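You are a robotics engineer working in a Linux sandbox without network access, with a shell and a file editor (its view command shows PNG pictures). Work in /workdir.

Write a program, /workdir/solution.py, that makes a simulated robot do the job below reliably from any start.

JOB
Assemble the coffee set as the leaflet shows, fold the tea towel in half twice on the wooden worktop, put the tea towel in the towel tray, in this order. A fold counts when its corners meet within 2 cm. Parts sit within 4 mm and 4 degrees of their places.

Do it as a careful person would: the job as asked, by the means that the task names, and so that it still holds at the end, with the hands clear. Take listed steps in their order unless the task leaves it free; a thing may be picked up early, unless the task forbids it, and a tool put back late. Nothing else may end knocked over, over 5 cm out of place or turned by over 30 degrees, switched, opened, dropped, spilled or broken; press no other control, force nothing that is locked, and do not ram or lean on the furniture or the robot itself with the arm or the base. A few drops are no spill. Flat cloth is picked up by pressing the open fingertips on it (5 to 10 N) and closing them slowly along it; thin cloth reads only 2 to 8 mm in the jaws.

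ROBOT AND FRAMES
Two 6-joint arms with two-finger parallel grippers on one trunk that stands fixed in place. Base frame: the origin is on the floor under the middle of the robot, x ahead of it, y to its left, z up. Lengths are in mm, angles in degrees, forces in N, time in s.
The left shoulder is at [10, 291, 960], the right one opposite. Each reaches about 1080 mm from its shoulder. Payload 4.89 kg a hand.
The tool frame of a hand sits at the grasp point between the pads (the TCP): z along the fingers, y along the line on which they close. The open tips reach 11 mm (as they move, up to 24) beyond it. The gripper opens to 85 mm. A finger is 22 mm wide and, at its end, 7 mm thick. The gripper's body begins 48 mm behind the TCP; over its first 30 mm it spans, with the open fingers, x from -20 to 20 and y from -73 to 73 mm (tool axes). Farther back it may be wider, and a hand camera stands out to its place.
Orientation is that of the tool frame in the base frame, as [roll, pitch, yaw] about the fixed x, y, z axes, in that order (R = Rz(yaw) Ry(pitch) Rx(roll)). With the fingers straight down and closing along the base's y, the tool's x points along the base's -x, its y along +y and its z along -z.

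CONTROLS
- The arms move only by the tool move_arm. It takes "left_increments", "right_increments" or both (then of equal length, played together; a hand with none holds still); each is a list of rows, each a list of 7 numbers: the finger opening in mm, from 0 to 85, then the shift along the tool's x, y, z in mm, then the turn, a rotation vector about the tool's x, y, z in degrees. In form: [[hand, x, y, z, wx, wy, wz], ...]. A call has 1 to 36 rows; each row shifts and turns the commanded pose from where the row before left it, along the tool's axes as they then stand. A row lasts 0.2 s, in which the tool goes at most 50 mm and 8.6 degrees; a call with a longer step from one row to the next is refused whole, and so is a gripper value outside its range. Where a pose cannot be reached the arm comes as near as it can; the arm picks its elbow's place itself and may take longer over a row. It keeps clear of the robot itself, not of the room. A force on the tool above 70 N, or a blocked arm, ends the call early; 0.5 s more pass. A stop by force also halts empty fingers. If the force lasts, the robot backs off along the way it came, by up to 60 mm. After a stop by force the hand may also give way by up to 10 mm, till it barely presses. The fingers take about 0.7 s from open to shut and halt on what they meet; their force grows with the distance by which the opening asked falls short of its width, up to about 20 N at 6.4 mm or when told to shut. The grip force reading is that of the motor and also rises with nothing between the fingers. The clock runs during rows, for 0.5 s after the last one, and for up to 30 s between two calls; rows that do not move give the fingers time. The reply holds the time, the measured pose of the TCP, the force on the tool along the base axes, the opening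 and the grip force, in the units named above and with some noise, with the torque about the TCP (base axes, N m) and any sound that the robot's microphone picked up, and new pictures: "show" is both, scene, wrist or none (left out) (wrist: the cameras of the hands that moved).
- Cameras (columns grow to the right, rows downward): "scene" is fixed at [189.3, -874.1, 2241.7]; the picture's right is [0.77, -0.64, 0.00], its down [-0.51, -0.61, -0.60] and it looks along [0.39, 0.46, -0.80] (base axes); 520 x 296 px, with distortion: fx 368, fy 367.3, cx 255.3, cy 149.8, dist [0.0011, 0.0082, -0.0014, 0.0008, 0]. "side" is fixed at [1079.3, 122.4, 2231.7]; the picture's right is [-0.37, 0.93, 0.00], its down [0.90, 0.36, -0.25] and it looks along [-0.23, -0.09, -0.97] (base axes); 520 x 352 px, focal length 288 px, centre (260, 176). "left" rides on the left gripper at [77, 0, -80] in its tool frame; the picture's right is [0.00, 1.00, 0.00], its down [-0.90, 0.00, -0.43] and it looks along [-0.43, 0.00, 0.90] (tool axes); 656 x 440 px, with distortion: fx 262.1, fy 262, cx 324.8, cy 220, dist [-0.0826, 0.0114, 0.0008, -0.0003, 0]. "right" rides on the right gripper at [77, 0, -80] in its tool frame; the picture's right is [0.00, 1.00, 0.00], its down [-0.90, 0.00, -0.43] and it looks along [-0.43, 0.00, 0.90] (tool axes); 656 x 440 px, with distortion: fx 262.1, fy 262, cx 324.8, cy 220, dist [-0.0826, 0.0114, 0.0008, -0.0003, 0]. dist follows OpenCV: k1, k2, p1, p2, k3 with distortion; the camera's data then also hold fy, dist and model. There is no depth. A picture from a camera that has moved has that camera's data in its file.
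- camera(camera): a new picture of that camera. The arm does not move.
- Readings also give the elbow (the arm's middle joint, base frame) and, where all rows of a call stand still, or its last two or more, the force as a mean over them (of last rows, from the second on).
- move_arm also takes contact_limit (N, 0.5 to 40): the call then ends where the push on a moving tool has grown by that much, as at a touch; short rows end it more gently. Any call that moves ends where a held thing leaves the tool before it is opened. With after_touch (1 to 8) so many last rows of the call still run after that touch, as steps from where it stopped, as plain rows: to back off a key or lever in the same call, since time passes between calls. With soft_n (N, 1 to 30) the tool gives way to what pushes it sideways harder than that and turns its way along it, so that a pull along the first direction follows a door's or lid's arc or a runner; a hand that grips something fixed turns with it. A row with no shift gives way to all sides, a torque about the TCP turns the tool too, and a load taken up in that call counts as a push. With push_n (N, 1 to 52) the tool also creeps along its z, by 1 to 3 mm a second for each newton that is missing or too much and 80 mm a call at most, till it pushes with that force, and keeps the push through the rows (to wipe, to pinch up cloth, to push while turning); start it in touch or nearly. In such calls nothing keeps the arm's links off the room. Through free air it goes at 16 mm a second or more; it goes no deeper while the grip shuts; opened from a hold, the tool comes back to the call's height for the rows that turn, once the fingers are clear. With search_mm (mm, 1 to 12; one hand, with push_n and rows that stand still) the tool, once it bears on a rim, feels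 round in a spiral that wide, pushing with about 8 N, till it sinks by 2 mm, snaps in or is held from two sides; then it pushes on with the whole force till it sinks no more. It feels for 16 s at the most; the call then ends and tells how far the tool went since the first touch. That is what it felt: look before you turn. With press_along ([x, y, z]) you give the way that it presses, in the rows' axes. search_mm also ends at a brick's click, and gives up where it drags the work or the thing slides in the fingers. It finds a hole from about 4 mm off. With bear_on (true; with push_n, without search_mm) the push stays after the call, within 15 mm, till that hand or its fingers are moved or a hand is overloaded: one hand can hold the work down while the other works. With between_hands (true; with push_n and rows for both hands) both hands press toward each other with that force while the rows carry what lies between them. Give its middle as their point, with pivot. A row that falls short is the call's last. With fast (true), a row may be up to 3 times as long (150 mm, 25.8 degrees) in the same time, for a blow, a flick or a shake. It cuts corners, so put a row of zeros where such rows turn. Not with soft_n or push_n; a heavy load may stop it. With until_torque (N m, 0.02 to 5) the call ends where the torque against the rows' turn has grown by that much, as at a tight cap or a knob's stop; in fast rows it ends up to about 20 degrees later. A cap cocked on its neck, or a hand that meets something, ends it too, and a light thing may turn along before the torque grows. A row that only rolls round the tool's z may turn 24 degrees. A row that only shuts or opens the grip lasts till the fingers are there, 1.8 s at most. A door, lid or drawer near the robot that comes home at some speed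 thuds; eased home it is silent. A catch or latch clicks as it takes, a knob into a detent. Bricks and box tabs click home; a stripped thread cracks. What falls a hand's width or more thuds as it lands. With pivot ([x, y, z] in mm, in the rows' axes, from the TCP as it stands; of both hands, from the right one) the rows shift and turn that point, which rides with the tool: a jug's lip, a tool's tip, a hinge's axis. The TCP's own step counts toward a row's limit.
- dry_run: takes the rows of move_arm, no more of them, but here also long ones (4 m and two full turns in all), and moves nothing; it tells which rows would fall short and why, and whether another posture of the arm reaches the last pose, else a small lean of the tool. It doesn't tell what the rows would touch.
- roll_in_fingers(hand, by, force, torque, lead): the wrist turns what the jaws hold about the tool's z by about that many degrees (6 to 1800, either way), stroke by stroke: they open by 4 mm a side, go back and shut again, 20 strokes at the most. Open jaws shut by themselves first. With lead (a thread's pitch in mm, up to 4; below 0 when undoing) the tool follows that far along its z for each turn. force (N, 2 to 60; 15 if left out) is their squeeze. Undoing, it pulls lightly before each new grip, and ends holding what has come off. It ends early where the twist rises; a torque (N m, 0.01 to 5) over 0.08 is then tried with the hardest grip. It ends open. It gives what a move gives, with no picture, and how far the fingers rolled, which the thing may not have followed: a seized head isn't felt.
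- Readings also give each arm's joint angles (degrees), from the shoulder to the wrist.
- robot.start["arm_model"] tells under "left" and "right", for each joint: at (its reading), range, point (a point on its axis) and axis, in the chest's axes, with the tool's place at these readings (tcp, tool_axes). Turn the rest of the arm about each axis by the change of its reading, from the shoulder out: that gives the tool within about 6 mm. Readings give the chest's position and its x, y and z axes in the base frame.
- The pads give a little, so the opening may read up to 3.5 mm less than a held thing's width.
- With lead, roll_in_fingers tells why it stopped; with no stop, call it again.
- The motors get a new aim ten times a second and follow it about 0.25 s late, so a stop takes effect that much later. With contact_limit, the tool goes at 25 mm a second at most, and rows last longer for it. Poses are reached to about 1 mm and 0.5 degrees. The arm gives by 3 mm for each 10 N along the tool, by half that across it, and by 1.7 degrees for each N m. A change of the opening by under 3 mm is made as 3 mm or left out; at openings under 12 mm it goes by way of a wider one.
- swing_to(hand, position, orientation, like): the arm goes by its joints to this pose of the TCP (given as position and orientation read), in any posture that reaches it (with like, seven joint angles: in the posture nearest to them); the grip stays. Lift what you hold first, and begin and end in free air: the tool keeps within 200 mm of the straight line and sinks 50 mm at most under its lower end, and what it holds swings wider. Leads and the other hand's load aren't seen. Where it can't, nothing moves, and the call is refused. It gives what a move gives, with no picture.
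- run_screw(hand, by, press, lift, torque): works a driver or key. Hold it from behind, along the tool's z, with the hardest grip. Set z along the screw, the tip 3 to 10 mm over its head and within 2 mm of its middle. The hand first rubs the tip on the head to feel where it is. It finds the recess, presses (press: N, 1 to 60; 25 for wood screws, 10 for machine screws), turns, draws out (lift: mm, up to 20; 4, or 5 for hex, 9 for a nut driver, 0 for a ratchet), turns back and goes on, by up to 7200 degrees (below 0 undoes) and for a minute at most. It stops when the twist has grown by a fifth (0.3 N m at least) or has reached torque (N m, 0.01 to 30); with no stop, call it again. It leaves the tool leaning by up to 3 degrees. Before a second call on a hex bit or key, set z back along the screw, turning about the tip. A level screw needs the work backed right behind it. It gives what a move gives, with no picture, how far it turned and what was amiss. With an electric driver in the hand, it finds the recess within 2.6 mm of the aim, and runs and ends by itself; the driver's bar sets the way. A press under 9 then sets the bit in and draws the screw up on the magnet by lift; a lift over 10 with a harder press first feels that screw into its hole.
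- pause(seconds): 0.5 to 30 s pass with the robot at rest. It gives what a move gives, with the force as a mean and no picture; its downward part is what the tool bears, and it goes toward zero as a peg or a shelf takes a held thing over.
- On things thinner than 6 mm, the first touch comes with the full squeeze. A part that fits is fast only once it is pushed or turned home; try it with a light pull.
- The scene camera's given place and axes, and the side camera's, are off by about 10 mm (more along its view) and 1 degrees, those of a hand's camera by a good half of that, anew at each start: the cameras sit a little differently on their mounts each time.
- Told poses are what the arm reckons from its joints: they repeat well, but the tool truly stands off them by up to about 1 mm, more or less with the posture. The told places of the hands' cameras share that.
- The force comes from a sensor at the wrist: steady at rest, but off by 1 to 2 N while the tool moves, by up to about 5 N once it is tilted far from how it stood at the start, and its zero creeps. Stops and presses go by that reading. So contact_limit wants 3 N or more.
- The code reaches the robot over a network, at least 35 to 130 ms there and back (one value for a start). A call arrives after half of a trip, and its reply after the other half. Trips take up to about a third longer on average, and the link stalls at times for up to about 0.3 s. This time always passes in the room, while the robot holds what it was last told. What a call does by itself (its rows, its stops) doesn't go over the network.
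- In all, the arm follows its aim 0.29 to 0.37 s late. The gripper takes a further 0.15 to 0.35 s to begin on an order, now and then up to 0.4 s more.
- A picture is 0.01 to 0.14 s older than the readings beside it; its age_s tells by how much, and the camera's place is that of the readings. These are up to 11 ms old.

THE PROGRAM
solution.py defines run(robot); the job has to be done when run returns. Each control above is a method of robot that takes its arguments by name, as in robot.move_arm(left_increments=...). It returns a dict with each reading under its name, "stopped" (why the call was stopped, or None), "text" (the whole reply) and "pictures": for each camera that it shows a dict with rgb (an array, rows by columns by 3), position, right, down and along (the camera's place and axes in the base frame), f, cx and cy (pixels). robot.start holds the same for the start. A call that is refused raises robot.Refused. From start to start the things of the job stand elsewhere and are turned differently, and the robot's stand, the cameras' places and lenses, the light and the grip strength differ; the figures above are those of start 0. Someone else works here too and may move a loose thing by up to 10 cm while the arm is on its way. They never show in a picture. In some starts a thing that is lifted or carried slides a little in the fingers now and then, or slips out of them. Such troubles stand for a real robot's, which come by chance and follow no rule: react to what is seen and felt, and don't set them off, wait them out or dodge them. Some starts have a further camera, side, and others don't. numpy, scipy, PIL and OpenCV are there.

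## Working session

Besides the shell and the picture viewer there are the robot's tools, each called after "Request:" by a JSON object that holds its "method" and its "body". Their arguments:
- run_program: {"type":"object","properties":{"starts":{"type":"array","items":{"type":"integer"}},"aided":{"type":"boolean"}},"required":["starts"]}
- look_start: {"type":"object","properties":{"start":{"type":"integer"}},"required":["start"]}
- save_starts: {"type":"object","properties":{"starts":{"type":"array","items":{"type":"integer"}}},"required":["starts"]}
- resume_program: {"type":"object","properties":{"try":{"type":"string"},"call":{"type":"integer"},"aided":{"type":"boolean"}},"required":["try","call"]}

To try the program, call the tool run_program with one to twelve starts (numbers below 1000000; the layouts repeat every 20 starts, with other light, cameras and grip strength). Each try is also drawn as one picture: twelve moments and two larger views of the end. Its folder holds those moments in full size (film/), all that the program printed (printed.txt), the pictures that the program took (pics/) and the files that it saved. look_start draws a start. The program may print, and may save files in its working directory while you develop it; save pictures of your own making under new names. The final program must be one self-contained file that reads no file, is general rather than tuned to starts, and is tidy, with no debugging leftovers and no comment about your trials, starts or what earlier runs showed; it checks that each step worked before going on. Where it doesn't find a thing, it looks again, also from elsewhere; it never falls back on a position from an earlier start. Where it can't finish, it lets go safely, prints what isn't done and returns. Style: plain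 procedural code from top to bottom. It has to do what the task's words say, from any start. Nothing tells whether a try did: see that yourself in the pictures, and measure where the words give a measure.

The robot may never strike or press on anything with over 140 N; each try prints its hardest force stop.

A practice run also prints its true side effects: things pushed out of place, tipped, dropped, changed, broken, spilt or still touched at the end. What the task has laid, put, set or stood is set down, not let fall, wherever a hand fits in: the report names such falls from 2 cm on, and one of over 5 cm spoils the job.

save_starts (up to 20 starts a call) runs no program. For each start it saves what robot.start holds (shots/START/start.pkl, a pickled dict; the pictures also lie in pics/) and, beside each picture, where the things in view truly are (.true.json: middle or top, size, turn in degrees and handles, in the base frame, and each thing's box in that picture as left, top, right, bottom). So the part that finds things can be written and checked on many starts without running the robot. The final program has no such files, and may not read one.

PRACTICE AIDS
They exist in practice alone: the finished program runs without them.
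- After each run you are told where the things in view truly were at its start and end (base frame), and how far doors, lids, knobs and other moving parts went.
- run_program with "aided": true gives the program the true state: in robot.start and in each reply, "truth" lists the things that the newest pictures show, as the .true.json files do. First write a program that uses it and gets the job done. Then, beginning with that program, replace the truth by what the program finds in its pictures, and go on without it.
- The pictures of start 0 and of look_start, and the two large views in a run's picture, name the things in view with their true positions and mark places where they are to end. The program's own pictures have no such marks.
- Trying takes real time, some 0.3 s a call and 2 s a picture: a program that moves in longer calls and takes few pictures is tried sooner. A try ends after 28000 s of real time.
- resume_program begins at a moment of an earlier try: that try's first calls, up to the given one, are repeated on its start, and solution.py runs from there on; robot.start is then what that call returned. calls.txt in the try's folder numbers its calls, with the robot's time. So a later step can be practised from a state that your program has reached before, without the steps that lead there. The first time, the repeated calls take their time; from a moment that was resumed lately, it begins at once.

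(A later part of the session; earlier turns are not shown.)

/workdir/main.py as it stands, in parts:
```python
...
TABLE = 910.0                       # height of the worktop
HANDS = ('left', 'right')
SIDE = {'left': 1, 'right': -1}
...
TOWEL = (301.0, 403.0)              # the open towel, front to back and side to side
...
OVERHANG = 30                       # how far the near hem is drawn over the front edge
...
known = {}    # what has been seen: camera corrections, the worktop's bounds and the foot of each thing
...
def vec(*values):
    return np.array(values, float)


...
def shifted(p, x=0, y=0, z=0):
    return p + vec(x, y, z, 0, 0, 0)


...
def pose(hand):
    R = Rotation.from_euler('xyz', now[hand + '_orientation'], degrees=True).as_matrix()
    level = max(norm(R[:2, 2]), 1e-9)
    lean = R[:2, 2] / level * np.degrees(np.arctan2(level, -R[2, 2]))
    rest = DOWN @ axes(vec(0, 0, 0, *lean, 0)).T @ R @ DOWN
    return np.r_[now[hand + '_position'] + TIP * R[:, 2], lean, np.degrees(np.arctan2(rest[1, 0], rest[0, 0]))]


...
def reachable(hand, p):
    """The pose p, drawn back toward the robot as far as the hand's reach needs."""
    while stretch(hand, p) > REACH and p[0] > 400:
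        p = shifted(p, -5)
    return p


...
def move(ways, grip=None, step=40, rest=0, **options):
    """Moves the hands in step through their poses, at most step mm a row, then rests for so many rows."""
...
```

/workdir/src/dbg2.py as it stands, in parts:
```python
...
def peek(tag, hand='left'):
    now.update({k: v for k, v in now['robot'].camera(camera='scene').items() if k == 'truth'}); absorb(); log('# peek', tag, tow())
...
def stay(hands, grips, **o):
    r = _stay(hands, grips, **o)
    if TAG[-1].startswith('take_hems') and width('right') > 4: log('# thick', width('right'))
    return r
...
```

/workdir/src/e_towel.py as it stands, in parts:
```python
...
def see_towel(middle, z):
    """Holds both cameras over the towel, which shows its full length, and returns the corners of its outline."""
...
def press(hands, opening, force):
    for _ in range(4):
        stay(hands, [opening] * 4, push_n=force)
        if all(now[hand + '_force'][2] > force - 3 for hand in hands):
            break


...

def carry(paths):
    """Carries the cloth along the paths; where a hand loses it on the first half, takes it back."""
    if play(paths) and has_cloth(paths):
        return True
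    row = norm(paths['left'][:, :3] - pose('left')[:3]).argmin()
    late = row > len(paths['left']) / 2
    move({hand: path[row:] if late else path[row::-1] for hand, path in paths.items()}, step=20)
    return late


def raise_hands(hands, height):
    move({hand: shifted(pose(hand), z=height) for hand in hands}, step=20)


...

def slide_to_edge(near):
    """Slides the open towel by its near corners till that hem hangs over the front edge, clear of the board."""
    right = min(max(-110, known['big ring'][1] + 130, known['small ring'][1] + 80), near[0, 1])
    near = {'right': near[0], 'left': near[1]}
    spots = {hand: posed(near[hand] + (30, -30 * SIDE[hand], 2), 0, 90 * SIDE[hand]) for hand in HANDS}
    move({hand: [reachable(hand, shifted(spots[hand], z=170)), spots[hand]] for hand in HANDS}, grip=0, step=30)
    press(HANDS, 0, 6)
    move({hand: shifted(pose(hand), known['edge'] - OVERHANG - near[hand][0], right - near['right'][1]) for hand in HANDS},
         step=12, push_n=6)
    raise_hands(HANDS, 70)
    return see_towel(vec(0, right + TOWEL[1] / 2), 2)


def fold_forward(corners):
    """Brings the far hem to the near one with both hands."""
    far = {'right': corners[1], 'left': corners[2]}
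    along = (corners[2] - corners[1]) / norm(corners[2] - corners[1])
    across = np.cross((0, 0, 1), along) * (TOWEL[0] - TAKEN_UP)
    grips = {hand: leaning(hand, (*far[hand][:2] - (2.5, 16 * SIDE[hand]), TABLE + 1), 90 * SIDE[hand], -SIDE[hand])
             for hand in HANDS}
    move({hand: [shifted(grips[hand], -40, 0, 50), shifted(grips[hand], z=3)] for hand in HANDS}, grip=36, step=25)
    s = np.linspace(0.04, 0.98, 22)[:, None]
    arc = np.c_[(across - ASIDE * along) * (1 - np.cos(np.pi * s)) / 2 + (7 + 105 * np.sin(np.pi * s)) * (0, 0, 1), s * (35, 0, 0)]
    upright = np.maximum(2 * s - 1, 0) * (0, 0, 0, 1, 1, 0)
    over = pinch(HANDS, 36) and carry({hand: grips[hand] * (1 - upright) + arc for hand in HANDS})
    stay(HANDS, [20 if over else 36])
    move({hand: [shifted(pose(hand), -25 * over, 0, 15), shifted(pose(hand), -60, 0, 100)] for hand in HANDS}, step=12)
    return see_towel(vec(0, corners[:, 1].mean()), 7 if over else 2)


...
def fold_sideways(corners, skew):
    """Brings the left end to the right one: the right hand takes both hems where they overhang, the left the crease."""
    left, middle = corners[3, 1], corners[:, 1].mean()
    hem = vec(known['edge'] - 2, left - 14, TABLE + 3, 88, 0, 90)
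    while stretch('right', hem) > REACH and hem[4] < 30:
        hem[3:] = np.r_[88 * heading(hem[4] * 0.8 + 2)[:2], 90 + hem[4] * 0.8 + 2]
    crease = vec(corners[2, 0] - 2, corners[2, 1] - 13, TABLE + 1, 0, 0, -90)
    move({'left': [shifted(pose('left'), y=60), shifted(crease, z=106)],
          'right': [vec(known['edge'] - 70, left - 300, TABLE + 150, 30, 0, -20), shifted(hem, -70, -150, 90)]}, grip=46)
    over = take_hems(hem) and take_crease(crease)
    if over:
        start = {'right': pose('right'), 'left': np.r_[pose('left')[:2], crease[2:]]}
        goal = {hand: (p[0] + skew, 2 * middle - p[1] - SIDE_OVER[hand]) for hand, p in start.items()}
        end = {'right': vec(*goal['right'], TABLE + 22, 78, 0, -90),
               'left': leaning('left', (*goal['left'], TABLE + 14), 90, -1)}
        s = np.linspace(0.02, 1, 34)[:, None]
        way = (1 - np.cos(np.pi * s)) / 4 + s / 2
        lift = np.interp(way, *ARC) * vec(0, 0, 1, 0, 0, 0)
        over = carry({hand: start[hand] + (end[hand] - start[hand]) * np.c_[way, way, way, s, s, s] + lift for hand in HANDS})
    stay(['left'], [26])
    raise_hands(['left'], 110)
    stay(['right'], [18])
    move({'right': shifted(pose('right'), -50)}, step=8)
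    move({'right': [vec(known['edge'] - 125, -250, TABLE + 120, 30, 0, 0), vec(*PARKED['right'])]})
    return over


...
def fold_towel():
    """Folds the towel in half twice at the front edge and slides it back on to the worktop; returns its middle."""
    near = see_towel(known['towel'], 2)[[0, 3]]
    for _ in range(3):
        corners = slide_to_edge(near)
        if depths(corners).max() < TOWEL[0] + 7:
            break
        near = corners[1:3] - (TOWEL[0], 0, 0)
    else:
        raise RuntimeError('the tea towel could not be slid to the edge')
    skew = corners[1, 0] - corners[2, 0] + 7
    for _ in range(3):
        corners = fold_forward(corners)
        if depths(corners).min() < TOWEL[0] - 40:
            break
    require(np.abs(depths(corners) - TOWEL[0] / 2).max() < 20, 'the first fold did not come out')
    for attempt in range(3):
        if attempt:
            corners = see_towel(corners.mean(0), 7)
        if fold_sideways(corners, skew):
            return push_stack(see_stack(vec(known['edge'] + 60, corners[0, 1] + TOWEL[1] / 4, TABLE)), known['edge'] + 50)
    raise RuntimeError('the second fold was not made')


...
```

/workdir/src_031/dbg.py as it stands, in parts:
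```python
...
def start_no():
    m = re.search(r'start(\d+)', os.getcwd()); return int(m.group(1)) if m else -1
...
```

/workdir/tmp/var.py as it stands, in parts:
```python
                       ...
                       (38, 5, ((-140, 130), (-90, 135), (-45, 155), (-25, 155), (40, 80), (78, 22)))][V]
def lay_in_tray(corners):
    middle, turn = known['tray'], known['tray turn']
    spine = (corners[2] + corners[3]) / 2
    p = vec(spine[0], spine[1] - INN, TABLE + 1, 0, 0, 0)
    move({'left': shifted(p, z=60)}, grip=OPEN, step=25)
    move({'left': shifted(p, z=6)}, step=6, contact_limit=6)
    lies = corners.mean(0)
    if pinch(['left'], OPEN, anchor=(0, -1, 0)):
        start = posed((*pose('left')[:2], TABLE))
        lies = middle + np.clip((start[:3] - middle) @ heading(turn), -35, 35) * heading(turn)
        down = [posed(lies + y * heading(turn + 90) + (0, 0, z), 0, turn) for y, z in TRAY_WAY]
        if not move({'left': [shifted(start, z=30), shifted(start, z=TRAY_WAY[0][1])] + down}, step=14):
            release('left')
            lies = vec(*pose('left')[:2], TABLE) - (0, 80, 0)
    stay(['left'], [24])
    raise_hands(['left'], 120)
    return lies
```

View /workdir/tmp/m.png

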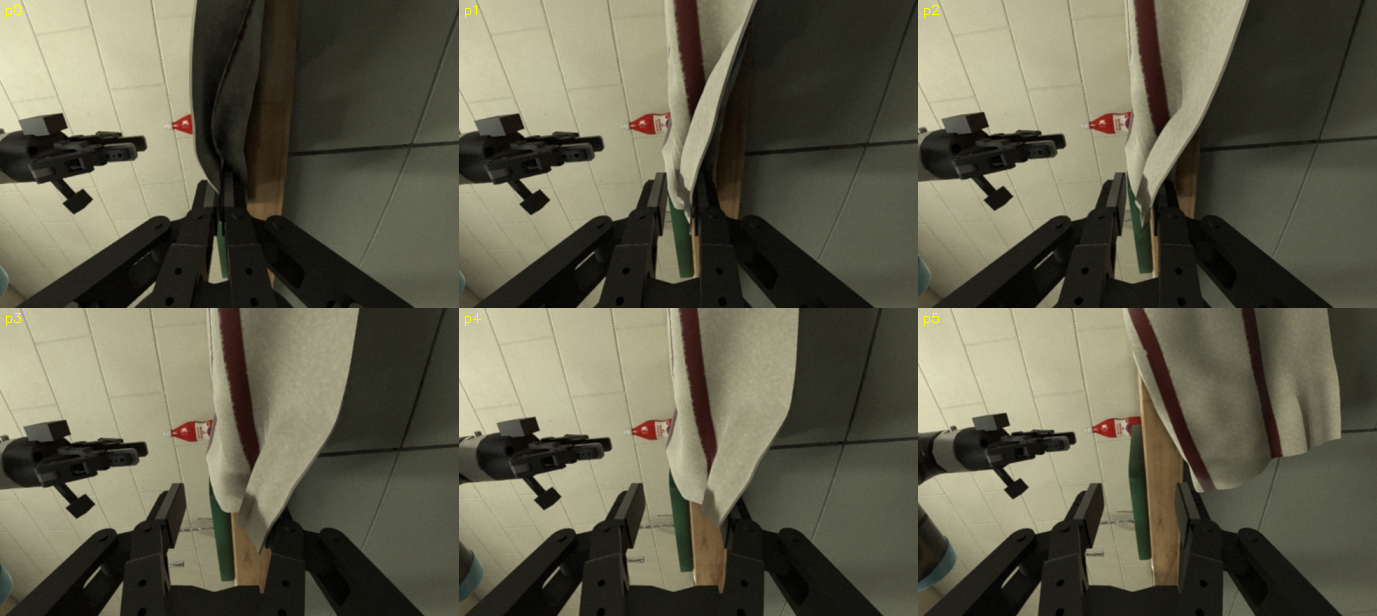

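```bash
cd /workdir && tail -22 runs/030_start340/solution.py | cut -c1-200; for s in 340 342 346 380 382 386; do echo == $s; grep -h "play carry\|see_towel\|see_stack\|PRINT\|fold_sideways\|# carry" runs/030_start$s/log.txt | tail -n +3| sed 's/cpu [0-9.]*//; s/the commanded pose.*//' | cut -c1-170; done
```

```text
    now.update({k: v for k, v in now['robot'].camera(camera='scene').items() if k == 'truth'}); absorb(); log('# peek', tag, tow())
for _n in ('see_towel', 'see_stack'): traced(_n, 0, tow)
traced('take_hems', 1, lambda h, *a: width(h))
traced('pinch', 2, lambda h, *a: [width(k) for k in h])
for _n in ('fold_sideways', 'carry', 'is_in_tray'): traced(_n, 0)
traced('see_tray', 0, lambda: (str(known['tray']), '%.1f' % known['tray turn'], TRUE.get('towel tray', {}).get('centre'), TRUE.get('towel tray', {}).get('yaw')))

def assemble(): pass
V = start_no()//20 % 4
PITCH, OVERHANG = [(88, 29), (100, 29), (88, 33), (100, 33)][V]
if V == 1: DOWN_WAY = [(-140, 130), (-40, 130), (45, 95), (70, 55), (72, 22)]
if V == 2: SPINE_DEPTH = 30
if V == 3: CARRY = 165; DOWN_WAY = [(-140, 165), (-50, 165), (25, 135), (66, 80), (78, 22)]
_move = move
def move(ways, grip=None, step=40, rest=0, **o):
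    if step == 14 and len(ways['left']) > 4:
        peek('pinched %s' % pose('left')[:3])
        w = ways['left']
        for part in [w[:2], w[2:4]] + [[k] for k in w[4:]]:
            r = _move({'left': part}, grip, step, rest, **o); peek('at %s w %.1f' % (pose('left')[:3] - (0, known['tray'][1], TABLE), width('left')))
        return r
    return _move(ways, grip, step, rest, **o)
== 340
  65.8 # carry -> True  
  74.7 # see_towel -> (560,-105) (701,-103) (697,298) (552,289)  TRUE c0(-11,-114,-6) c1(+1,+5,7) c3(-13,289,-5) c2-c3(-5,+0,5) top 16 MAX 5
 112.7   play carry  False None ('left', '[680.5 -97.5 927.6  -0.7  -0.1  79.1]', 'to', '[ 683.6 -111.4  924.     0.     0.    90. ]', 'F', [-4.8, 2.6, 0.5], 'w', 3.2) ('
 113.8   play carry  False None ('left', '[ 683.9 -103.   929.4    0.1    0.2   83.3]', 'to', '[ 683.6 -111.4  924.     0.     0.    90. ]', 'F', [-5.3, 2.7, -0.6], 'w', 
 113.8 # carry -> True  
 120.5   play fold_sideways  False None ('right', '[571.3 -87.2 940.4  98.7  -0.3 -80. ]', 'to', '[527.8 -87.9 940.8  99.4  -0.4 -80.1]', 'F', [3.8, 1.6, -0.8], 'w', 17.9
 126.6 # fold_sideways -> True  
 130.2 # see_stack -> (559,-140) (706,-134) (713,62) (551,63)  TRUE c0(-8,-128,-6) c1(-2,+4,6) c2(+4,-14,-3) c3(-4,-3,8) top 26 MAX 19
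 151.2 # see_stack -> (628,-141) (772,-133) (780,62) (617,63)  TRUE c0(56,-128,1) c1(+0,+4,11) c2(+5,-15,1) c3(-1,-3,14) top 26 MAX 20
 181.8 # see_stack -> (736,368) (883,370) (884,578) (725,579)  TRUE c0(170,378,5) c1(-2,+11,15) c2(+3,-9,5) c3(-3,+4,17) top 32 MAX 21
== 342
  62.7 # carry -> True  
  71.7 # see_towel -> (561,-154) (702,-154) (700,250) (555,241)  TRUE c0(-12,-161,-6) c1(+4,+3,8) c3(-12,241,-3) c2-c3(-2,+0,9) top 16 MAX 5
 104.2   play carry  False None ('left', '[ 681.1 -120.9  942.9   -0.3    0.5   63.4]', 'to', '[ 683.4 -161.5  924.     0.     0.    90. ]', 'F', [-2.8, 1.1, 1.1], 'w', 5
 105.1   play carry  False None ('left', '[ 683.  -123.7  945.9    0.2   -0.4   64. ]', 'to', '[ 683.4 -161.5  924.     0.     0.    90. ]', 'F', [-3.4, 0.6, 1.1], 'w', 5
 105.1 # carry -> True  
 110.7   play fold_sideways  False None ('right', '[ 567.7 -103.6  961.4   99.    -0.6  -60.1]', 'to', '[ 525.4 -104.6  961.6   99.5   -0.6  -59.8]', 'F', [0.8, 2.0, 0.4]
 116.2 # fold_sideways -> True  
 119.2 # see_stack -> (549,-154) (703,-156) (707,45) (545,43)  TRUE c0(-9,-159,-11) c1(-1,+3,4) c2(-12,+13,-3) c3(-12,+20,6) top 23 MAX 23
 138.4 # see_stack -> (624,-156) (777,-156) (782,44) (619,45)  TRUE c0(60,-160,1) c1(+7,+5,13) c2(-7,+15,11) c3(-3,+22,20) top 23 MAX 22
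 167.5 # see_stack -> (684,294) (859,306) (859,510) (695,510)  TRUE c0(138,299,5) c1(+6,+4,18) c2(-3,+20,18) c3(-1,+32,19) top 26 MAX 32
== 346
  65.4 # carry -> True  
  74.5 # see_towel -> (563,-104) (704,-104) (701,299) (556,291)  TRUE c0(-14,-112,-7) c1(+6,+3,8) c3(-12,290,-1) c2-c3(-4,-1,11) top 16 MAX 7
 104.0   play carry  False None ('left', '[ 679.6 -106.5  924.6   -0.3    0.    84.5]', 'to', '[ 684.4 -112.   924.     0.     0.    90. ]', 'F', [-5.9, 1.9, 0.5], 'w', 4
 105.0   play carry  False None ('left', '[ 683.7 -106.   927.7   -0.4   -0.1   84.4]', 'to', '[ 684.4 -112.   924.     0.     0.    90. ]', 'F', [-8.7, 2.6, 0.8], 'w', 4
 105.0 # carry -> True  
 111.7   play fold_sideways  False None ('right', '[571.8 -87.7 939.5  99.1  -0.2 -80.7]', 'to', '[528.6 -88.3 939.6  99.1  -0.2 -80.7]', 'F', [0.3, 2.2, 6.8], 'w', 18.4)
 117.7 # fold_sideways -> True  
 123.0 # see_stack -> (576,-151) (694,-131) (717,70) (557,79)  TRUE c0(-14,-117,-14) c1(-1,+2,2) c2(-6,-2,0) c3(-2,+1,8) top 23 MAX 6
 143.6 # see_stack -> (610,-121) (752,-132) (775,70) (613,79)  TRUE c0(36,-117,1) c1(+8,+3,12) c2(+1,-2,13) c3(+7,+2,18) top 23 MAX 9
 174.5 # see_stack -> (656,370) (806,370) (809,577) (644,577)  TRUE c0(83,372,5) c1(+7,+3,16) c2(+4,+2,18) c3(+9,+10,20) top 26 MAX 13
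== 380
  68.2 # carry -> True  
  76.9 # see_towel -> (558,-104) (700,-104) (695,300) (550,283)  TRUE c0(-12,-112,-12) c1(-2,+3,4) c3(-14,290,-11) c2-c3(-9,-1,-5) top 16 MAX 9
 104.5   play carry  False None ('left', '[ 682.6 -113.8  924.4   -0.2   -0.2   84.9]', 'to', '[ 682.9 -120.1  924.     0.     0.    90. ]', 'F', [-0.6, 0.6, 0.3], 'w', 1
 105.4   play carry  False None ('left', '[ 682.6 -113.7  927.8    0.2    0.2   84.8]', 'to', '[ 682.9 -120.1  924.     0.     0.    90. ]', 'F', [-0.4, 0.4, 0.4], 'w', 1
 105.4 # carry -> True  
 111.0   play fold_sideways  False None ('right', '[573.5 -89.5 939.2  98.9  -0.8 -82.5]', 'to', '[530.  -90.2 939.1  99.2   0.1 -81.5]', 'F', [0.1, 1.6, -1.8], 'w', 18.4
 117.0 # fold_sideways -> True  
 120.5 # see_stack -> (560,-117) (685,-131) (707,80) (544,83)  TRUE c0(-5,-108,-16) c1(-8,+2,-4) c2(-18,-8,-20) c3(-26,-1,-9) top 17 MAX 26
 137.9 # see_stack -> (613,-120) (757,-132) (779,80) (615,85)  TRUE c0(55,-108,1) c1(+4,+2,12) c2(-13,-8,4) c3(-15,+0,17) top 17 MAX 20
 167.0 # see_stack -> (712,387) (864,379) (878,587) (709,590)  TRUE c0(143,395,5) c1(+12,+0,17) c2(-1,-3,17) c3(+0,+7,26) top 32 MAX 14
== 382
  67.6 # carry -> True  
  76.4 # see_towel -> (555,-153) (694,-156) (697,248) (553,238)  TRUE c0(-15,-162,-15) c1(-3,+5,2) c3(-14,240,-9) c2-c3(-4,+1,2) top 16 MAX 6
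 104.2   play carry  False None ('left', '[ 678.6 -120.4  943.4   -0.4   -0.    63.2]', 'to', '[ 681.8 -160.3  924.     0.     0.    90. ]', 'F', [-4.1, 1.1, 1.2], 'w', 3
 105.1   play carry  False None ('left', '[ 680.9 -125.   945.3   -0.3   -0.2   66. ]', 'to', '[ 681.8 -160.3  924.     0.     0.    90. ]', 'F', [-5.8, 2.5, 0.3], 'w', 3
 105.1 # carry -> True  
 111.5   play fold_sideways  False None ('right', '[ 571.6 -107.4  960.    98.8    0.2  -61.7]', 'to', '[ 528.4 -108.2  958.9   98.8    0.2  -61.7]', 'F', [-1.1, -1.6, 0.
 117.1 # fold_sideways -> True  
 120.0 # see_stack -> (552,-155) (694,-155) (702,44) (542,41)  TRUE c0(-12,-161,-22) c1(-7,+4,-7) c2(-4,+10,-5) c3(-9,+20,1) top 26 MAX 22
 139.3 # see_stack -> (623,-158) (771,-155) (778,43) (615,43)  TRUE c0(50,-162,1) c1(+6,+4,12) c2(+8,+10,10) c3(+5,+21,15) top 25 MAX 22
 168.9 # see_stack -> (708,321) (862,321) (875,522) (714,528)  TRUE c0(135,322,5) c1(+9,+6,17) c2(+12,+16,9) c3(+9,+31,14) top 32 MAX 32
== 386
  64.4 # carry -> True  
  73.3 # see_towel -> (557,-104) (698,-106) (696,299) (550,285)  TRUE c0(-13,-114,-12) c1(-4,+3,3) c3(-13,288,-10) c2-c3(-10,+0,-5) top 16 MAX 10
 106.5   play carry  False None ('left', '[ 681.2 -111.2  924.5   -0.1    0.    84.9]', 'to', '[ 682.2 -117.1  924.     0.     0.    90. ]', 'F', [0.1, 0.0, -0.1], 'w', 2
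 107.5   play carry  False None ('left', '[ 682.  -110.4  927.1   -0.1    0.    84.3]', 'to', '[ 682.2 -117.1  924.     0.     0.    90. ]', 'F', [0.2, 0.1, -0.2], 'w', 2
 107.5 # carry -> True  
 113.4   play fold_sideways  False None ('right', '[573.1 -89.  939.6  98.7  -0.5 -82.4]', 'to', '[529.8 -90.2 938.7  99.1  -0.3 -82. ]', 'F', [5.0, 2.6, 1.2], 'w', 18.5)
 119.4 # fold_sideways -> True  
 122.9 # see_stack -> (570,-112) (695,-124) (706,79) (545,82)  TRUE c0(-9,-117,-17) c1(-9,+2,-6) c2(-16,+7,-13) c3(-14,+10,-3) top 20 MAX 17
 142.5 # see_stack -> (606,-113) (760,-124) (770,79) (607,83)  TRUE c0(43,-117,1) c1(+3,+3,12) c2(-8,+8,12) c3(-1,+11,18) top 20 MAX 12
 172.7 # see_stack -> (655,392) (810,381) (827,582) (667,593)  TRUE c0(86,393,5) c1(+5,+2,18) c2(-6,+19,17) c3(+0,+26,22) top 40 MAX 26
```

```bash
cd /workdir && python3 - <<'EOF'
p='src/e_towel.py'; s=open(p).read()
s=s.replace('''def carry(paths):
    """Carries the cloth along the paths; where a hand loses it on the first half, takes it back."""''','''def carry(paths, inward=0):
    """Carries the cloth along the paths; where a hand loses it on the first half, takes it back, so much further in."""''')
s=s.replace('''    move({hand: path[row:] if late else path[row::-1] for hand, path in paths.items()}, step=20)
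''','''    move({hand: path[row:] if late else shifted(path[row::-1], inward, 0, 0.7 * inward) for hand, path in paths.items()}, step=20)
''')
s=s.replace('''        over = carry({hand: start[hand] + (end[hand] - start[hand]) * np.c_[way, way, way, s, s, s] + lift for hand in HANDS})
''','''        share = np.c_[way, way, way, s, s, s]
        over = carry({hand: start[hand] + (end[hand] - start[hand]) * share + lift for hand in HANDS}, inward=60)
''')
old=s[s.index('def slide_to_edge'):s.index('def fold_forward')]
new='''def slide_to_edge(near, z):
    """Slides the towel, z high, by its near corners till that hem hangs over the front edge, clear of the board."""
    right = min(max(-110, known['big ring'][1] + 130, known['small ring'][1] + 80), near[0, 1])
    near = {'right': near[0], 'left': near[1]}
    spots = {hand: vec(max(x, known['edge']) + 30, y - 30 * SIDE[hand], TABLE + 2 + z, 0, 0, 90 * SIDE[hand])
             for hand, (x, y, _) in near.items()}
    move({hand: [reachable(hand, shifted(spots[hand], z=170)), spots[hand]] for hand in HANDS}, grip=0, step=30)
    press(HANDS, 0, 6)
    move({hand: shifted(pose(hand), known['edge'] - OVERHANG - near[hand][0], right - near['right'][1]) for hand in HANDS},
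         step=12, push_n=6)
    raise_hands(HANDS, 70)
    return see_towel(vec(0, right + TOWEL[1] / 2), z)


'''
s=s.replace(old,new)
s=s.replace("corners = slide_to_edge(near)\n","corners = slide_to_edge(near, 2)\n")
s=s.replace('''            corners = see_towel(corners.mean(0), 7)
        if fold_sideways''','''            corners = slide_to_edge(see_towel(corners.mean(0), 7)[1:3] - (TOWEL[0] / 2 + 5, 0, 0), 7)
        if fold_sideways''')
open(p,'w').write(s)
EOF
cp tmp/var.py tmp/var_lay.py
cat > tmp/slip.py <<'EOF'

LOSE = [('left', 8), ('left', 15), ('left', 20), ('left', 26), ('right', 13), ('right', 22)][start_no()//20 % 6]
_play2 = play; DONE = []
def play(paths, grips=None, **o):
    if TAG[-1].startswith('carry') and len(paths['left']) == 34 and not DONE:
        DONE.append(1); h, k = LOSE
        _play2({a: b[:k] for a, b in paths.items()}); stay([h], [24]); stay([h], [24] * 3); stay([h], [0]); peek('lost %s' % (LOSE,))
        return False
    return _play2(paths, grips, **o)
EOF
python3 - <<'EOF'
p='/workdir/tmp/var.py'; s=open(p).read()
a=s.index('V = start_no'); b=s.index('def lay_in_tray')
s=s[:a]+'''SIDE_OVER = {'left': 3, 'right': 8}
OPEN, INN, TRAY_WAY = (44, 8, ((-140, 137), (-45, 137), (30, 80), (68, 22)))
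'''+s[b:]
open(p,'w').write(s)
EOF
./mk.sh src/dbg.py src/dbg2.py tmp/var.py tmp/slip.py
```

```text
990 main.py
```

Request:
{"method": "run_program", "body": {"starts": [360,380,386,400,406,420,440,460], "aided": true}}

```text
start 360: the program ran to its end; ended at 231 s after 79 calls; force stops 0; side effects: none; picture: runs/051_start360/film.png
truly, at the start (base frame, mm): serving board middle [790.0, -372.0, 916.0], turned -84.0 degrees; tasting glass middle [705.0, -215.0, 945.0], turned 51.0 degrees; filter saucer middle [912.0, -424.0, 919.0], turned -157.0 degrees; filter chamber middle [664.0, -522.0, 936.0], turned 176.0 degrees; filter press middle [765.0, -549.0, 930.0], turned -149.0 degrees; filter lid middle [666.0, -414.0, 923.0], turned 2.0 degrees; milk pot middle [814.0, -162.0, 932.0], turned -63.0 degrees; tea towel middle [883.0, 91.0, 911.0], its own corners [[720.0, -110.0, 911.0], [1021.0, -120.0, 911.0], [1039.0, 283.0, 911.0], [738.0, 292.0, 911.0]], 100% lying open; wooden worktop top [890.0, -9.0, 910.0], turned -90.0 degrees; towel tray top [823.0, 460.0, 914.0], turned -91.0 degrees
truly, at the end (base frame, mm): serving board middle [790.0, -372.0, 916.0], turned -84.0 degrees; tasting glass middle [705.0, -215.0, 945.0], turned 51.0 degrees; filter saucer middle [912.0, -424.0, 919.0], turned -157.0 degrees; filter chamber middle [664.0, -522.0, 936.0], turned 176.0 degrees; filter press middle [765.0, -549.0, 930.0], turned -149.0 degrees; filter lid middle [666.0, -414.0, 923.0], turned 2.0 degrees; milk pot middle [814.0, -162.0, 932.0], turned -63.0 degrees; tea towel middle [789.0, 459.0, 919.0], its own corners [[712.0, 360.0, 915.0], [718.0, 372.0, 926.0], [715.0, 363.0, 928.0], [717.0, 371.0,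 933.0]], 26% lying open; wooden worktop top [890.0, -9.0, 910.0], turned -90.0 degrees; towel tray top [823.0, 460.0, 914.0], turned -91.0 degrees
truly, parts that move: top sink unit drawer slides from 0 (shut) to 475 (open) mm: 0 at the start, 0 to 0 on the way, 0 at the end; second sink unit drawer slides from 0 (shut) to 475 (open) mm: 0 at the start, 0 to 0 on the way, 0 at the end; third sink unit drawer slides from 0 (shut) to 475 (open) mm: 0 at the start, 0 to 0 on the way, 0 at the end; tap lever turns from 0 (shut) to 40 (open) degrees: 0 at the start, 0 to 0 on the way, 0 at the end; tap spout turns from 0 (shut) to 60 (open) degrees: 0 at the start, 0 to 0 on the way, 0 at the end

start 380: the program ran to its end; ended at 222 s after 78 calls; force stops 0; side effects: none; picture: runs/051_start380/film.png
truly, at the start (base frame, mm): serving board middle [790.0, -372.0, 916.0], turned -84.0 degrees; tasting glass middle [705.0, -215.0, 945.0], turned 51.0 degrees; filter saucer middle [912.0, -424.0, 919.0], turned -157.0 degrees; filter chamber middle [664.0, -522.0, 936.0], turned 176.0 degrees; filter press middle [765.0, -549.0, 930.0], turned -149.0 degrees; filter lid middle [666.0, -414.0, 923.0], turned 2.0 degrees; milk pot middle [814.0, -162.0, 932.0], turned -63.0 degrees; tea towel middle [883.0, 91.0, 911.0], its own corners [[720.0, -110.0, 911.0], [1021.0, -120.0, 911.0], [1039.0, 283.0, 911.0], [738.0, 292.0, 911.0]], 100% lying open; wooden worktop top [890.0, -9.0, 910.0], turned -90.0 degrees; towel tray top [823.0, 460.0, 914.0], turned -91.0 degrees
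truly, at the end (base frame, mm): serving board middle [790.0, -372.0, 916.0], turned -84.0 degrees; tasting glass middle [705.0, -215.0, 945.0], turned 51.0 degrees; filter saucer middle [912.0, -424.0, 919.0], turned -157.0 degrees; filter chamber middle [664.0, -522.0, 936.0], turned 176.0 degrees; filter press middle [765.0, -549.0, 930.0], turned -149.0 degrees; filter lid middle [666.0, -414.0, 923.0], turned 2.0 degrees; milk pot middle [814.0, -162.0, 932.0], turned -63.0 degrees; tea towel middle [799.0, 455.0, 919.0], its own corners [[719.0, 357.0, 915.0], [726.0, 372.0, 926.0], [738.0, 347.0, 915.0], [731.0, 362.0, 923.0]], 27% lying open; wooden worktop top [890.0, -9.0, 910.0], turned -90.0 degrees; towel tray top [823.0, 460.0, 914.0], turned -91.0 degrees
truly, parts that move: top sink unit drawer slides from 0 (shut) to 475 (open) mm: 0 at the start, 0 to 0 on the way, 0 at the end; second sink unit drawer slides from 0 (shut) to 475 (open) mm: 0 at the start, 0 to 0 on the way, 0 at the end; third sink unit drawer slides from 0 (shut) to 475 (open) mm: 0 at the start, 0 to 0 on the way, 0 at the end; tap lever turns from 0 (shut) to 40 (open) degrees: 0 at the start, 0 to 0 on the way, 0 at the end; tap spout turns from 0 (shut) to 60 (open) degrees: 0 at the start, 0 to 0 on the way, 0 at the end

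start 386: the program ran to its end; ended at 231 s after 79 calls; force stops 0; side effects: none; picture: runs/051_start386/film.png
truly, at the start (base frame, mm): serving board middle [795.0, -364.0, 916.0], turned -99.0 degrees; tasting glass middle [906.0, -289.0, 945.0], turned -164.0 degrees; filter saucer middle [816.0, -512.0, 919.0], turned 9.0 degrees; filter chamber middle [808.0, -159.0, 936.0], turned 131.0 degrees; filter press middle [692.0, -501.0, 931.0], turned 27.0 degrees; filter lid middle [898.0, -374.0, 923.0], turned -174.0 degrees; milk pot middle [658.0, -427.0, 932.0], turned -5.0 degrees; tea towel middle [870.0, 101.0, 911.0], its own corners [[712.0, -104.0, 911.0], [1013.0, -107.0, 911.0], [1022.0, 296.0, 911.0], [721.0, 298.0, 911.0]], 100% lying open; wooden worktop top [890.0, -9.0, 910.0], turned -90.0 degrees; towel tray top [762.0, 459.0, 914.0], turned -91.0 degrees
truly, at the end (base frame, mm): serving board middle [795.0, -364.0, 916.0], turned -99.0 degrees; tasting glass middle [906.0, -289.0, 945.0], turned -164.0 degrees; filter saucer middle [816.0, -512.0, 919.0], turned 9.0 degrees; filter chamber middle [808.0, -159.0, 936.0], turned 131.0 degrees; filter press middle [692.0, -501.0, 931.0], turned 27.0 degrees; filter lid middle [898.0, -374.0, 923.0], turned -174.0 degrees; milk pot middle [658.0, -427.0, 932.0], turned -5.0 degrees; tea towel middle [742.0, 456.0, 919.0], its own corners [[668.0, 357.0, 915.0], [667.0, 373.0, 924.0], [669.0, 355.0, 920.0], [671.0, 364.0, 929.0]], 26% lying open; wooden worktop top [890.0, -9.0, 910.0], turned -90.0 degrees; towel tray top [762.0, 459.0, 914.0], turned -91.0 degrees; towel tray middle [762.0, 459.0, 925.0], turned -91.0 degrees
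truly, parts that move: top sink unit drawer slides from 0 (shut) to 475 (open) mm: 0 at the start, 0 to 0 on the way, 0 at the end; second sink unit drawer slides from 0 (shut) to 475 (open) mm: 0 at the start, 0 to 0 on the way, 0 at the end; third sink unit drawer slides from 0 (shut) to 475 (open) mm: 0 at the start, 0 to 0 on the way, 0 at the end

start 400: the program ran to its end; ended at 173 s after 59 calls; force stops 0; side effects: none; picture: runs/051_start400/film.png
truly, at the start (base frame, mm): serving board middle [790.0, -372.0, 916.0], turned -84.0 degrees; tasting glass middle [705.0, -215.0, 945.0], turned 51.0 degrees; filter saucer middle [912.0, -424.0, 919.0], turned -157.0 degrees; filter chamber middle [664.0, -522.0, 936.0], turned 176.0 degrees; filter press middle [765.0, -549.0, 930.0], turned -149.0 degrees; filter lid middle [666.0, -414.0, 923.0], turned 2.0 degrees; milk pot middle [814.0, -162.0, 932.0], turned -63.0 degrees; tea towel middle [883.0, 91.0, 911.0], its own corners [[720.0, -110.0, 911.0], [1021.0, -120.0, 911.0], [1039.0, 283.0, 911.0], [738.0, 292.0, 911.0]], 100% lying open; wooden worktop top [890.0, -9.0, 910.0], turned -90.0 degrees; towel tray top [823.0, 460.0, 914.0], turned -91.0 degrees
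truly, at the end (base frame, mm): serving board middle [790.0, -372.0, 916.0], turned -84.0 degrees; tasting glass middle [705.0, -215.0, 945.0], turned 51.0 degrees; filter saucer middle [912.0, -424.0, 919.0], turned -157.0 degrees; filter chamber middle [664.0, -522.0, 936.0], turned 176.0 degrees; filter press middle [765.0, -549.0, 930.0], turned -149.0 degrees; filter lid middle [666.0, -414.0, 923.0], turned 2.0 degrees; milk pot middle [814.0, -162.0, 932.0], turned -63.0 degrees; tea towel middle [792.0, 457.0, 920.0], its own corners [[736.0, 342.0, 918.0], [741.0, 354.0, 928.0], [731.0, 366.0, 927.0], [743.0, 366.0, 929.0]], 25% lying open; wooden worktop top [890.0, -9.0, 910.0], turned -90.0 degrees; towel tray top [823.0, 460.0, 914.0], turned -91.0 degrees
truly, parts that move: top sink unit drawer slides from 0 (shut) to 475 (open) mm: 0 at the start, 0 to 0 on the way, 0 at the end; second sink unit drawer slides from 0 (shut) to 475 (open) mm: 0 at the start, 0 to 0 on the way, 0 at the end; third sink unit drawer slides from 0 (shut) to 475 (open) mm: 0 at the start, 0 to 0 on the way, 0 at the end; tap lever turns from 0 (shut) to 40 (open) degrees: 0 at the start, 0 to 0 on the way, 0 at the end; tap spout turns from 0 (shut) to 60 (open) degrees: 0 at the start, 0 to 0 on the way, 0 at the end

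start 406: the program ran to its end; ended at 179 s after 59 calls; force stops 0; side effects: none; picture: runs/051_start406/film.png
truly, at the start (base frame, mm): serving board middle [795.0, -364.0, 916.0], turned -99.0 degrees; tasting glass middle [906.0, -289.0, 945.0], turned -164.0 degrees; filter saucer middle [816.0, -512.0, 919.0], turned 9.0 degrees; filter chamber middle [808.0, -159.0, 936.0], turned 131.0 degrees; filter press middle [692.0, -501.0, 931.0], turned 27.0 degrees; filter lid middle [898.0, -374.0, 923.0], turned -174.0 degrees; milk pot middle [658.0, -427.0, 932.0], turned -5.0 degrees; tea towel middle [870.0, 101.0, 911.0], its own corners [[712.0, -104.0, 911.0], [1013.0, -107.0, 911.0], [1022.0, 296.0, 911.0], [721.0, 298.0, 911.0]], 100% lying open; wooden worktop top [890.0, -9.0, 910.0], turned -90.0 degrees; towel tray top [762.0, 459.0, 914.0], turned -91.0 degrees; towel tray middle [762.0, 459.0, 925.0], turned -91.0 degrees
truly, at the end (base frame, mm): serving board middle [795.0, -364.0, 916.0], turned -99.0 degrees; tasting glass middle [906.0, -289.0, 945.0], turned -164.0 degrees; filter saucer middle [816.0, -512.0, 919.0], turned 9.0 degrees; filter chamber middle [808.0, -159.0, 936.0], turned 131.0 degrees; filter press middle [692.0, -501.0, 931.0], turned 27.0 degrees; filter lid middle [898.0, -374.0, 923.0], turned -174.0 degrees; milk pot middle [658.0, -427.0, 932.0], turned -5.0 degrees; tea towel middle [733.0, 455.0, 920.0], its own corners [[680.0, 345.0, 916.0], [681.0, 354.0, 925.0], [671.0, 349.0, 922.0], [667.0, 361.0, 929.0]], 26% lying open; wooden worktop top [890.0, -9.0, 910.0], turned -90.0 degrees; towel tray top [762.0, 459.0, 914.0], turned -91.0 degrees; towel tray middle [762.0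, 459.0, 925.0], turned -91.0 degrees
truly, parts that move: top sink unit drawer slides from 0 (shut) to 475 (open) mm: 0 at the start, 0 to 0 on the way, 0 at the end; second sink unit drawer slides from 0 (shut) to 475 (open) mm: 0 at the start, 0 to 0 on the way, 0 at the end; third sink unit drawer slides from 0 (shut) to 475 (open) mm: 0 at the start, 0 to 0 on the way, 0 at the end

start 420: the program ran to its end; ended at 168 s after 59 calls; force stops 0; side effects: none; picture: runs/051_start420/film.png
truly, at the start (base frame, mm): serving board middle [790.0, -372.0, 916.0], turned -84.0 degrees; tasting glass middle [705.0, -215.0, 945.0], turned 51.0 degrees; filter saucer middle [912.0, -424.0, 919.0], turned -157.0 degrees; filter chamber middle [664.0, -522.0, 936.0], turned 176.0 degrees; filter press middle [765.0, -549.0, 930.0], turned -149.0 degrees; filter lid middle [666.0, -414.0, 923.0], turned 2.0 degrees; milk pot middle [814.0, -162.0, 932.0], turned -63.0 degrees; tea towel middle [883.0, 91.0, 911.0], its own corners [[720.0, -110.0, 911.0], [1021.0, -120.0, 911.0], [1039.0, 283.0, 911.0], [738.0, 292.0, 911.0]], 100% lying open; wooden worktop top [890.0, -9.0, 910.0], turned -90.0 degrees; towel tray top [823.0, 460.0, 914.0], turned -91.0 degrees
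truly, at the end (base frame, mm): serving board middle [790.0, -372.0, 916.0], turned -84.0 degrees; tasting glass middle [705.0, -215.0, 945.0], turned 51.0 degrees; filter saucer middle [912.0, -424.0, 919.0], turned -157.0 degrees; filter chamber middle [664.0, -522.0, 936.0], turned 176.0 degrees; filter press middle [765.0, -549.0, 930.0], turned -149.0 degrees; filter lid middle [666.0, -414.0, 923.0], turned 2.0 degrees; milk pot middle [811.0, -243.0, 932.0], turned -60.0 degrees; tea towel middle [793.0, 454.0, 920.0], its own corners [[728.0, 348.0, 916.0], [730.0, 352.0, 927.0], [739.0, 348.0, 920.0], [737.0, 363.0, 922.0]], 25% lying open; wooden worktop top [890.0, -9.0, 910.0], turned -90.0 degrees; towel tray top [823.0, 460.0, 914.0], turned -91.0 degrees
truly, parts that move: top sink unit drawer slides from 0 (shut) to 475 (open) mm: 0 at the start, 0 to 0 on the way, 0 at the end; second sink unit drawer slides from 0 (shut) to 475 (open) mm: 0 at the start, 0 to 0 on the way, 0 at the end; tap lever turns from 0 (shut) to 40 (open) degrees: 0 at the start, 0 to 0 on the way, 0 at the end; tap spout turns from 0 (shut) to 60 (open) degrees: 0 at the start, 0 to 0 on the way, 0 at the end

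start 440: the program ran to its end; ended at 96 s after 28 calls; force stops 0; side effects: tea towel is still touched; picture: runs/051_start440/film.png
truly, at the start (base frame, mm): serving board middle [790.0, -372.0, 916.0], turned -84.0 degrees; tasting glass middle [705.0, -215.0, 945.0], turned 51.0 degrees; filter saucer middle [912.0, -424.0, 919.0], turned -157.0 degrees; filter chamber middle [664.0, -522.0, 936.0], turned 176.0 degrees; filter press middle [765.0, -549.0, 930.0], turned -149.0 degrees; filter lid middle [666.0, -414.0, 923.0], turned 2.0 degrees; milk pot middle [814.0, -162.0, 932.0], turned -63.0 degrees; tea towel middle [883.0, 91.0, 911.0], its own corners [[720.0, -110.0, 911.0], [1021.0, -120.0, 911.0], [1039.0, 283.0, 911.0], [738.0, 292.0, 911.0]], 100% lying open; wooden worktop top [890.0, -9.0, 910.0], turned -90.0 degrees; towel tray top [823.0, 460.0, 914.0], turned -91.0 degrees
truly, at the end (base frame, mm): serving board middle [790.0, -372.0, 916.0], turned -84.0 degrees; tasting glass middle [705.0, -215.0, 945.0], turned 51.0 degrees; filter saucer middle [912.0, -424.0, 919.0], turned -157.0 degrees; filter chamber middle [664.0, -522.0, 936.0], turned 176.0 degrees; filter press middle [765.0, -549.0, 930.0], turned -149.0 degrees; filter lid middle [666.0, -414.0, 923.0], turned 2.0 degrees; milk pot middle [812.0, -257.0, 932.0], turned -59.0 degrees; tea towel middle [632.0, 65.0, 950.0], its own corners [[561.0, -109.0, 904.0], [563.0, -106.0, 917.0], [561.0, 153.0, 1077.0], [569.0, 154.0, 1078.0]], 34% lying open; wooden worktop top [890.0, -9.0, 910.0], turned -90.0 degrees; towel tray top [823.0, 460.0, 914.0], turned -91.0 degrees; towel tray middle [823.0, 460.0, 925.0], turned -91.0 degrees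; top sink unit drawer middle [822.0, -154.0, 777.0], slid to 0.0 (shut 0.0, open 475.0)
truly, parts that move: top sink unit drawer slides from 0 (shut) to 475 (open) mm: 0 at the start, 0 to 0 on the way, 0 at the end; second sink unit drawer slides from 0 (shut) to 475 (open) mm: 0 at the start, 0 to 0 on the way, 0 at the end; third sink unit drawer slides from 0 (shut) to 475 (open) mm: 0 at the start, 0 to 0 on the way, 0 at the end

start 460: the program ran to its end; ended at 96 s after 28 calls; force stops 0; side effects: tea towel is still touched; picture: runs/051_start460/film.png
truly, at the start (base frame, mm): serving board middle [790.0, -372.0, 916.0], turned -84.0 degrees; tasting glass middle [705.0, -215.0, 945.0], turned 51.0 degrees; filter saucer middle [912.0, -424.0, 919.0], turned -157.0 degrees; filter chamber middle [664.0, -522.0, 936.0], turned 176.0 degrees; filter press middle [765.0, -549.0, 930.0], turned -149.0 degrees; filter lid middle [666.0, -414.0, 923.0], turned 2.0 degrees; milk pot middle [814.0, -162.0, 932.0], turned -63.0 degrees; tea towel middle [883.0, 91.0, 911.0], its own corners [[720.0, -110.0, 911.0], [1021.0, -120.0, 911.0], [1039.0, 283.0, 911.0], [738.0, 292.0, 911.0]], 100% lying open; wooden worktop top [890.0, -9.0, 910.0], turned -90.0 degrees; towel tray top [823.0, 460.0, 914.0], turned -91.0 degrees
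truly, at the end (base frame, mm): serving board middle [790.0, -372.0, 916.0], turned -84.0 degrees; tasting glass middle [705.0, -215.0, 945.0], turned 51.0 degrees; filter saucer middle [912.0, -424.0, 919.0], turned -157.0 degrees; filter chamber middle [664.0, -522.0, 936.0], turned 176.0 degrees; filter press middle [765.0, -549.0, 930.0], turned -149.0 degrees; filter lid middle [666.0, -414.0, 923.0], turned 2.0 degrees; milk pot middle [814.0, -162.0, 932.0], turned -63.0 degrees; tea towel middle [626.0, 17.0, 957.0], its own corners [[563.0, -114.0, 905.0], [563.0, -108.0, 918.0], [568.0, 20.0, 1090.0], [568.0, 19.0, 1095.0]], 25% lying open; wooden worktop top [890.0, -9.0, 910.0], turned -90.0 degrees; towel tray top [823.0, 460.0, 914.0], turned -91.0 degrees; top sink unit drawer middle [822.0, -154.0, 777.0], slid to 0.0 (shut 0.0, open 475.0)
truly, parts that move: top sink unit drawer slides from 0 (shut) to 475 (open) mm: 0 at the start, 0 to 0 on the way, 0 at the end; second sink unit drawer slides from 0 (shut) to 475 (open) mm: 0 at the start, 0 to 0 on the way, 0 at the end; third sink unit drawer slides from 0 (shut) to 475 (open) mm: 0 at the start, 0 to 0 on the way, 0 at the end
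```

```bash
cd /workdir; for d in runs/051_start*; do echo == $d; sed -n '/peek lost/,$p' $d/log.txt | grep  "peek\|play carry\|see_towel\|see_stack\|PRINT\|fold_sideways\|# carry\|pinch\|take_hems ->\|crash" | sed 's/cpu [0-9.]*//; s/the commanded pose.*//' | cut -c1-190; done
```

```text
== runs/051_start360
  99.2 # peek lost ('left', 8) TRUE c0(-9,-108,-3) c1(+5,+4,10) c3(-11,223,91) c2-c3(-10,-3,91) top 93 MAX 10
 102.3 # carry -> False  
 115.3 # fold_sideways -> False  
 118.8 # see_towel -> (559,-91) (701,-93) (704,307) (557,304)  TRUE c0(-14,-97,-10) c1(+1,+3,5) c3(-6,305,-2) c2-c3(-8,+1,3) top 20 MAX 8
 132.9 # see_towel -> (558,-106) (699,-107) (699,293) (552,288)  TRUE c0(-13,-112,-12) c1(-2,+3,4) c3(-11,290,-5) c2-c3(-9,+0,-2) top 20 MAX 9
 146.3 # take_hems -> True  2.4
 152.8 # pinch [left] 24 -> True  [2.9]
 160.4 # carry -> True  
 172.9 # fold_sideways -> True  
 178.4 # see_stack -> (554,-119) (702,-124) (708,78) (547,78)  TRUE c0(-12,-114,-14) c1(-3,+3,0) c2(-3,-7,2) c3(+0,-1,10) top 21 MAX 10
 198.3 # see_stack -> (628,-120) (775,-124) (781,78) (617,80)  TRUE c0(52,-113,1) c1(+6,+3,12) c2(+6,-8,12) c3(+10,-1,17) top 20 MAX 11
 208.7 # pinch [left] 44 -> True  [3.5]
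 227.5 # see_stack -> (711,358) (861,345) (872,554) (711,563)  TRUE c0(138,360,5) c1(+6,+12,16) c2(+3,+3,18) c3(+5,+11,23) top 33 MAX 13
== runs/051_start380
  97.1 # peek lost ('left', 15) TRUE c0(-5,-114,-1) c1(+2,+6,10) c2(-4,+238,196) c3(-4,+240,199) top 202 MAX 240
 101.2   play carry  False None ('left', '[754.1 282.7 958.4   1.   -0.1 -86.8]', 'to', '[746.3 282.5 958.    0.    0.  -86.4]', 'F', [-0.4, -0.1, 0.7], 'w', 0.0) ('right', '[632.6 271.7 961
 101.2 # carry -> False  
 114.0 # fold_sideways -> False  
 117.4 # see_towel -> (558,-91) (700,-84) (674,312) (564,304)  TRUE c0(-12,-98,-7) c1(-1,+5,5) c3(-8,301,-33) c2-c3(-16,+1,-26) top 18 MAX 16
 129.6 # see_towel -> (556,-112) (697,-115) (703,282) (557,281)  TRUE c0(-13,-120,-12) c1(-3,+5,2) c3(-9,282,-1) c2-c3(-1,+1,8) top 18 MAX 6
 142.2 # take_hems -> True  2.4
 148.3 # pinch [left] 24 -> True  [2.4]
 155.8 # carry -> True  
 168.1 # fold_sideways -> True  
 173.4 # see_stack -> (562,-128) (717,-133) (719,69) (555,74)  TRUE c0(-16,-115,-10) c1(-1,+5,3) c2(+14,-17,-2) c3(+8,-9,4) top 21 MAX 27
 192.1 # see_stack -> (624,-130) (781,-135) (783,69) (619,72)  TRUE c0(45,-115,1) c1(+6,+5,11) c2(+16,-18,1) c3(+11,-9,6) top 21 MAX 25
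 201.4 # pinch [left] 44 -> True  [7.7]
 219.1 # see_stack -> (717,351) (886,345) (880,553) (719,559)  TRUE c0(145,357,5) c1(+7,+15,16) c2(+19,-10,5) c3(+12,+5,13) top 30 MAX 28
== runs/051_start386
 100.5 # peek lost ('left', 15) TRUE c0(-8,-115,-3) c1(+1,+4,10) c2(-14,+238,197) c3(+0,+239,198) top 198 MAX 239
 104.8 # carry -> False  
 117.7 # fold_sideways -> False  
 121.3 # see_towel -> (557,-89) (698,-88) (685,312) (561,304)  TRUE c0(-13,-99,-12) c1(-4,+4,3) c3(-12,302,-24) c2-c3(-13,-1,-26) top 16 MAX 13
 135.6 # see_towel -> (558,-109) (699,-111) (699,288) (550,281)  TRUE c0(-14,-118,-11) c1(-2,+3,4) c3(-12,284,-6) c2-c3(-11,+0,-4) top 16 MAX 11
 148.8 # take_hems -> True  2.5
 155.3 # pinch [left] 24 -> True  [2.8]
 162.8 # carry -> True  
 175.7 # fold_sideways -> True  
 181.2 # see_stack -> (551,-120) (702,-126) (705,74) (545,73)  TRUE c0(-14,-116,-12) c1(-5,+2,0) c2(-5,-3,0) c3(+2,-6,7) top 20 MAX 11
 201.0 # see_stack -> (628,-120) (777,-127) (781,75) (618,76)  TRUE c0(55,-116,1) c1(+2,+2,12) c2(+1,-7,11) c3(+8,-5,14) top 20 MAX 9
 210.7 # pinch [left] 44 -> True  [4.5]
 228.9 # see_stack -> (666,353) (818,347) (820,555) (662,560)  TRUE c0(94,357,5) c1(-1,+16,14) c2(+1,-2,10) c3(+3,+7,19) top 31 MAX 18
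== runs/051_start400
 100.9 # peek lost ('left', 20) TRUE c0(-10,-118,-6) c1(+2,+4,8) c2(-7,+168,210) c3(+5,+167,210) top 210 MAX 168
 104.4 # carry -> True  
 116.9 # fold_sideways -> True  
 122.5 # see_stack -> (554,-115) (698,-99) (680,86) (544,81)  TRUE c0(-9,-122,-9) c1(-2,+4,5) c2(-10,+16,-1) c3(+1,+14,6) top 28 MAX 19
 142.0 # see_stack -> (626,-115) (772,-100) (752,86) (595,77)  TRUE c0(61,-123,1) c1(+5,+3,12) c2(-6,+15,13) c3(+7,+14,14) top 22 MAX 16
 151.6 # pinch [left] 44 -> True  [7.6]
 170.4 # see_stack -> (730,344) (879,356) (867,554) (709,550)  TRUE c0(163,342,8) c1(+5,+12,18) c2(-5,+24,17) c3(+7,+24,19) top 29 MAX 25
== runs/051_start406
 106.6 # peek lost ('left', 20) TRUE c0(-11,-115,-7) c1(-1,+4,6) c2(-9,+162,207) c3(+4,+162,209) top 209 MAX 162
 110.0 # carry -> True  
 123.0 # fold_sideways -> True  
 128.5 # see_stack -> (552,-111) (700,-97) (687,88) (547,80)  TRUE c0(-9,-115,-9) c1(-5,+4,2) c2(-11,+3,-4) c3(-11,+7,2) top 22 MAX 13
 148.0 # see_stack -> (622,-115) (774,-95) (757,89) (598,81)  TRUE c0(62,-117,1) c1(-1,+3,11) c2(-9,+2,7) c3(-9,+7,14) top 20 MAX 11
 157.7 # pinch [left] 44 -> True  [3.2]
 176.3 # see_stack -> (665,342) (824,364) (809,553) (649,550)  TRUE c0(106,345,6) c1(+1,+9,15) c2(-9,+4,12) c3(-13,+16,19) top 29 MAX 21
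== runs/051_start420
  98.7 # peek lost ('left', 26) TRUE c0(-11,-110,-5) c1(+0,+4,7) c2(-3,+75,120) c3(+8,+72,121) top 121 MAX 75
 100.8 # carry -> True  
 113.3 # fold_sideways -> True  
 118.6 # see_stack -> (557,-112) (703,-98) (701,86) (541,82)  TRUE c0(-10,-110,-8) c1(-5,+4,3) c2(+5,-3,-1) c3(+9,-1,9) top 35 MAX 15
 137.3 # see_stack -> (634,-121) (774,-88) (745,94) (578,66)  TRUE c0(66,-122,1) c1(+0,+4,12) c2(+12,-3,1) c3(+17,+3,11) top 27 MAX 17
 146.5 # pinch [left] 44 -> True  [7.6]
 164.8 # see_stack -> (726,345) (874,354) (877,550) (710,550)  TRUE c0(154,348,6) c1(+2,+4,17) c2(+11,+0,10) c3(+9,+15,12) top 31 MAX 17
== runs/051_start440
== runs/051_start460
```

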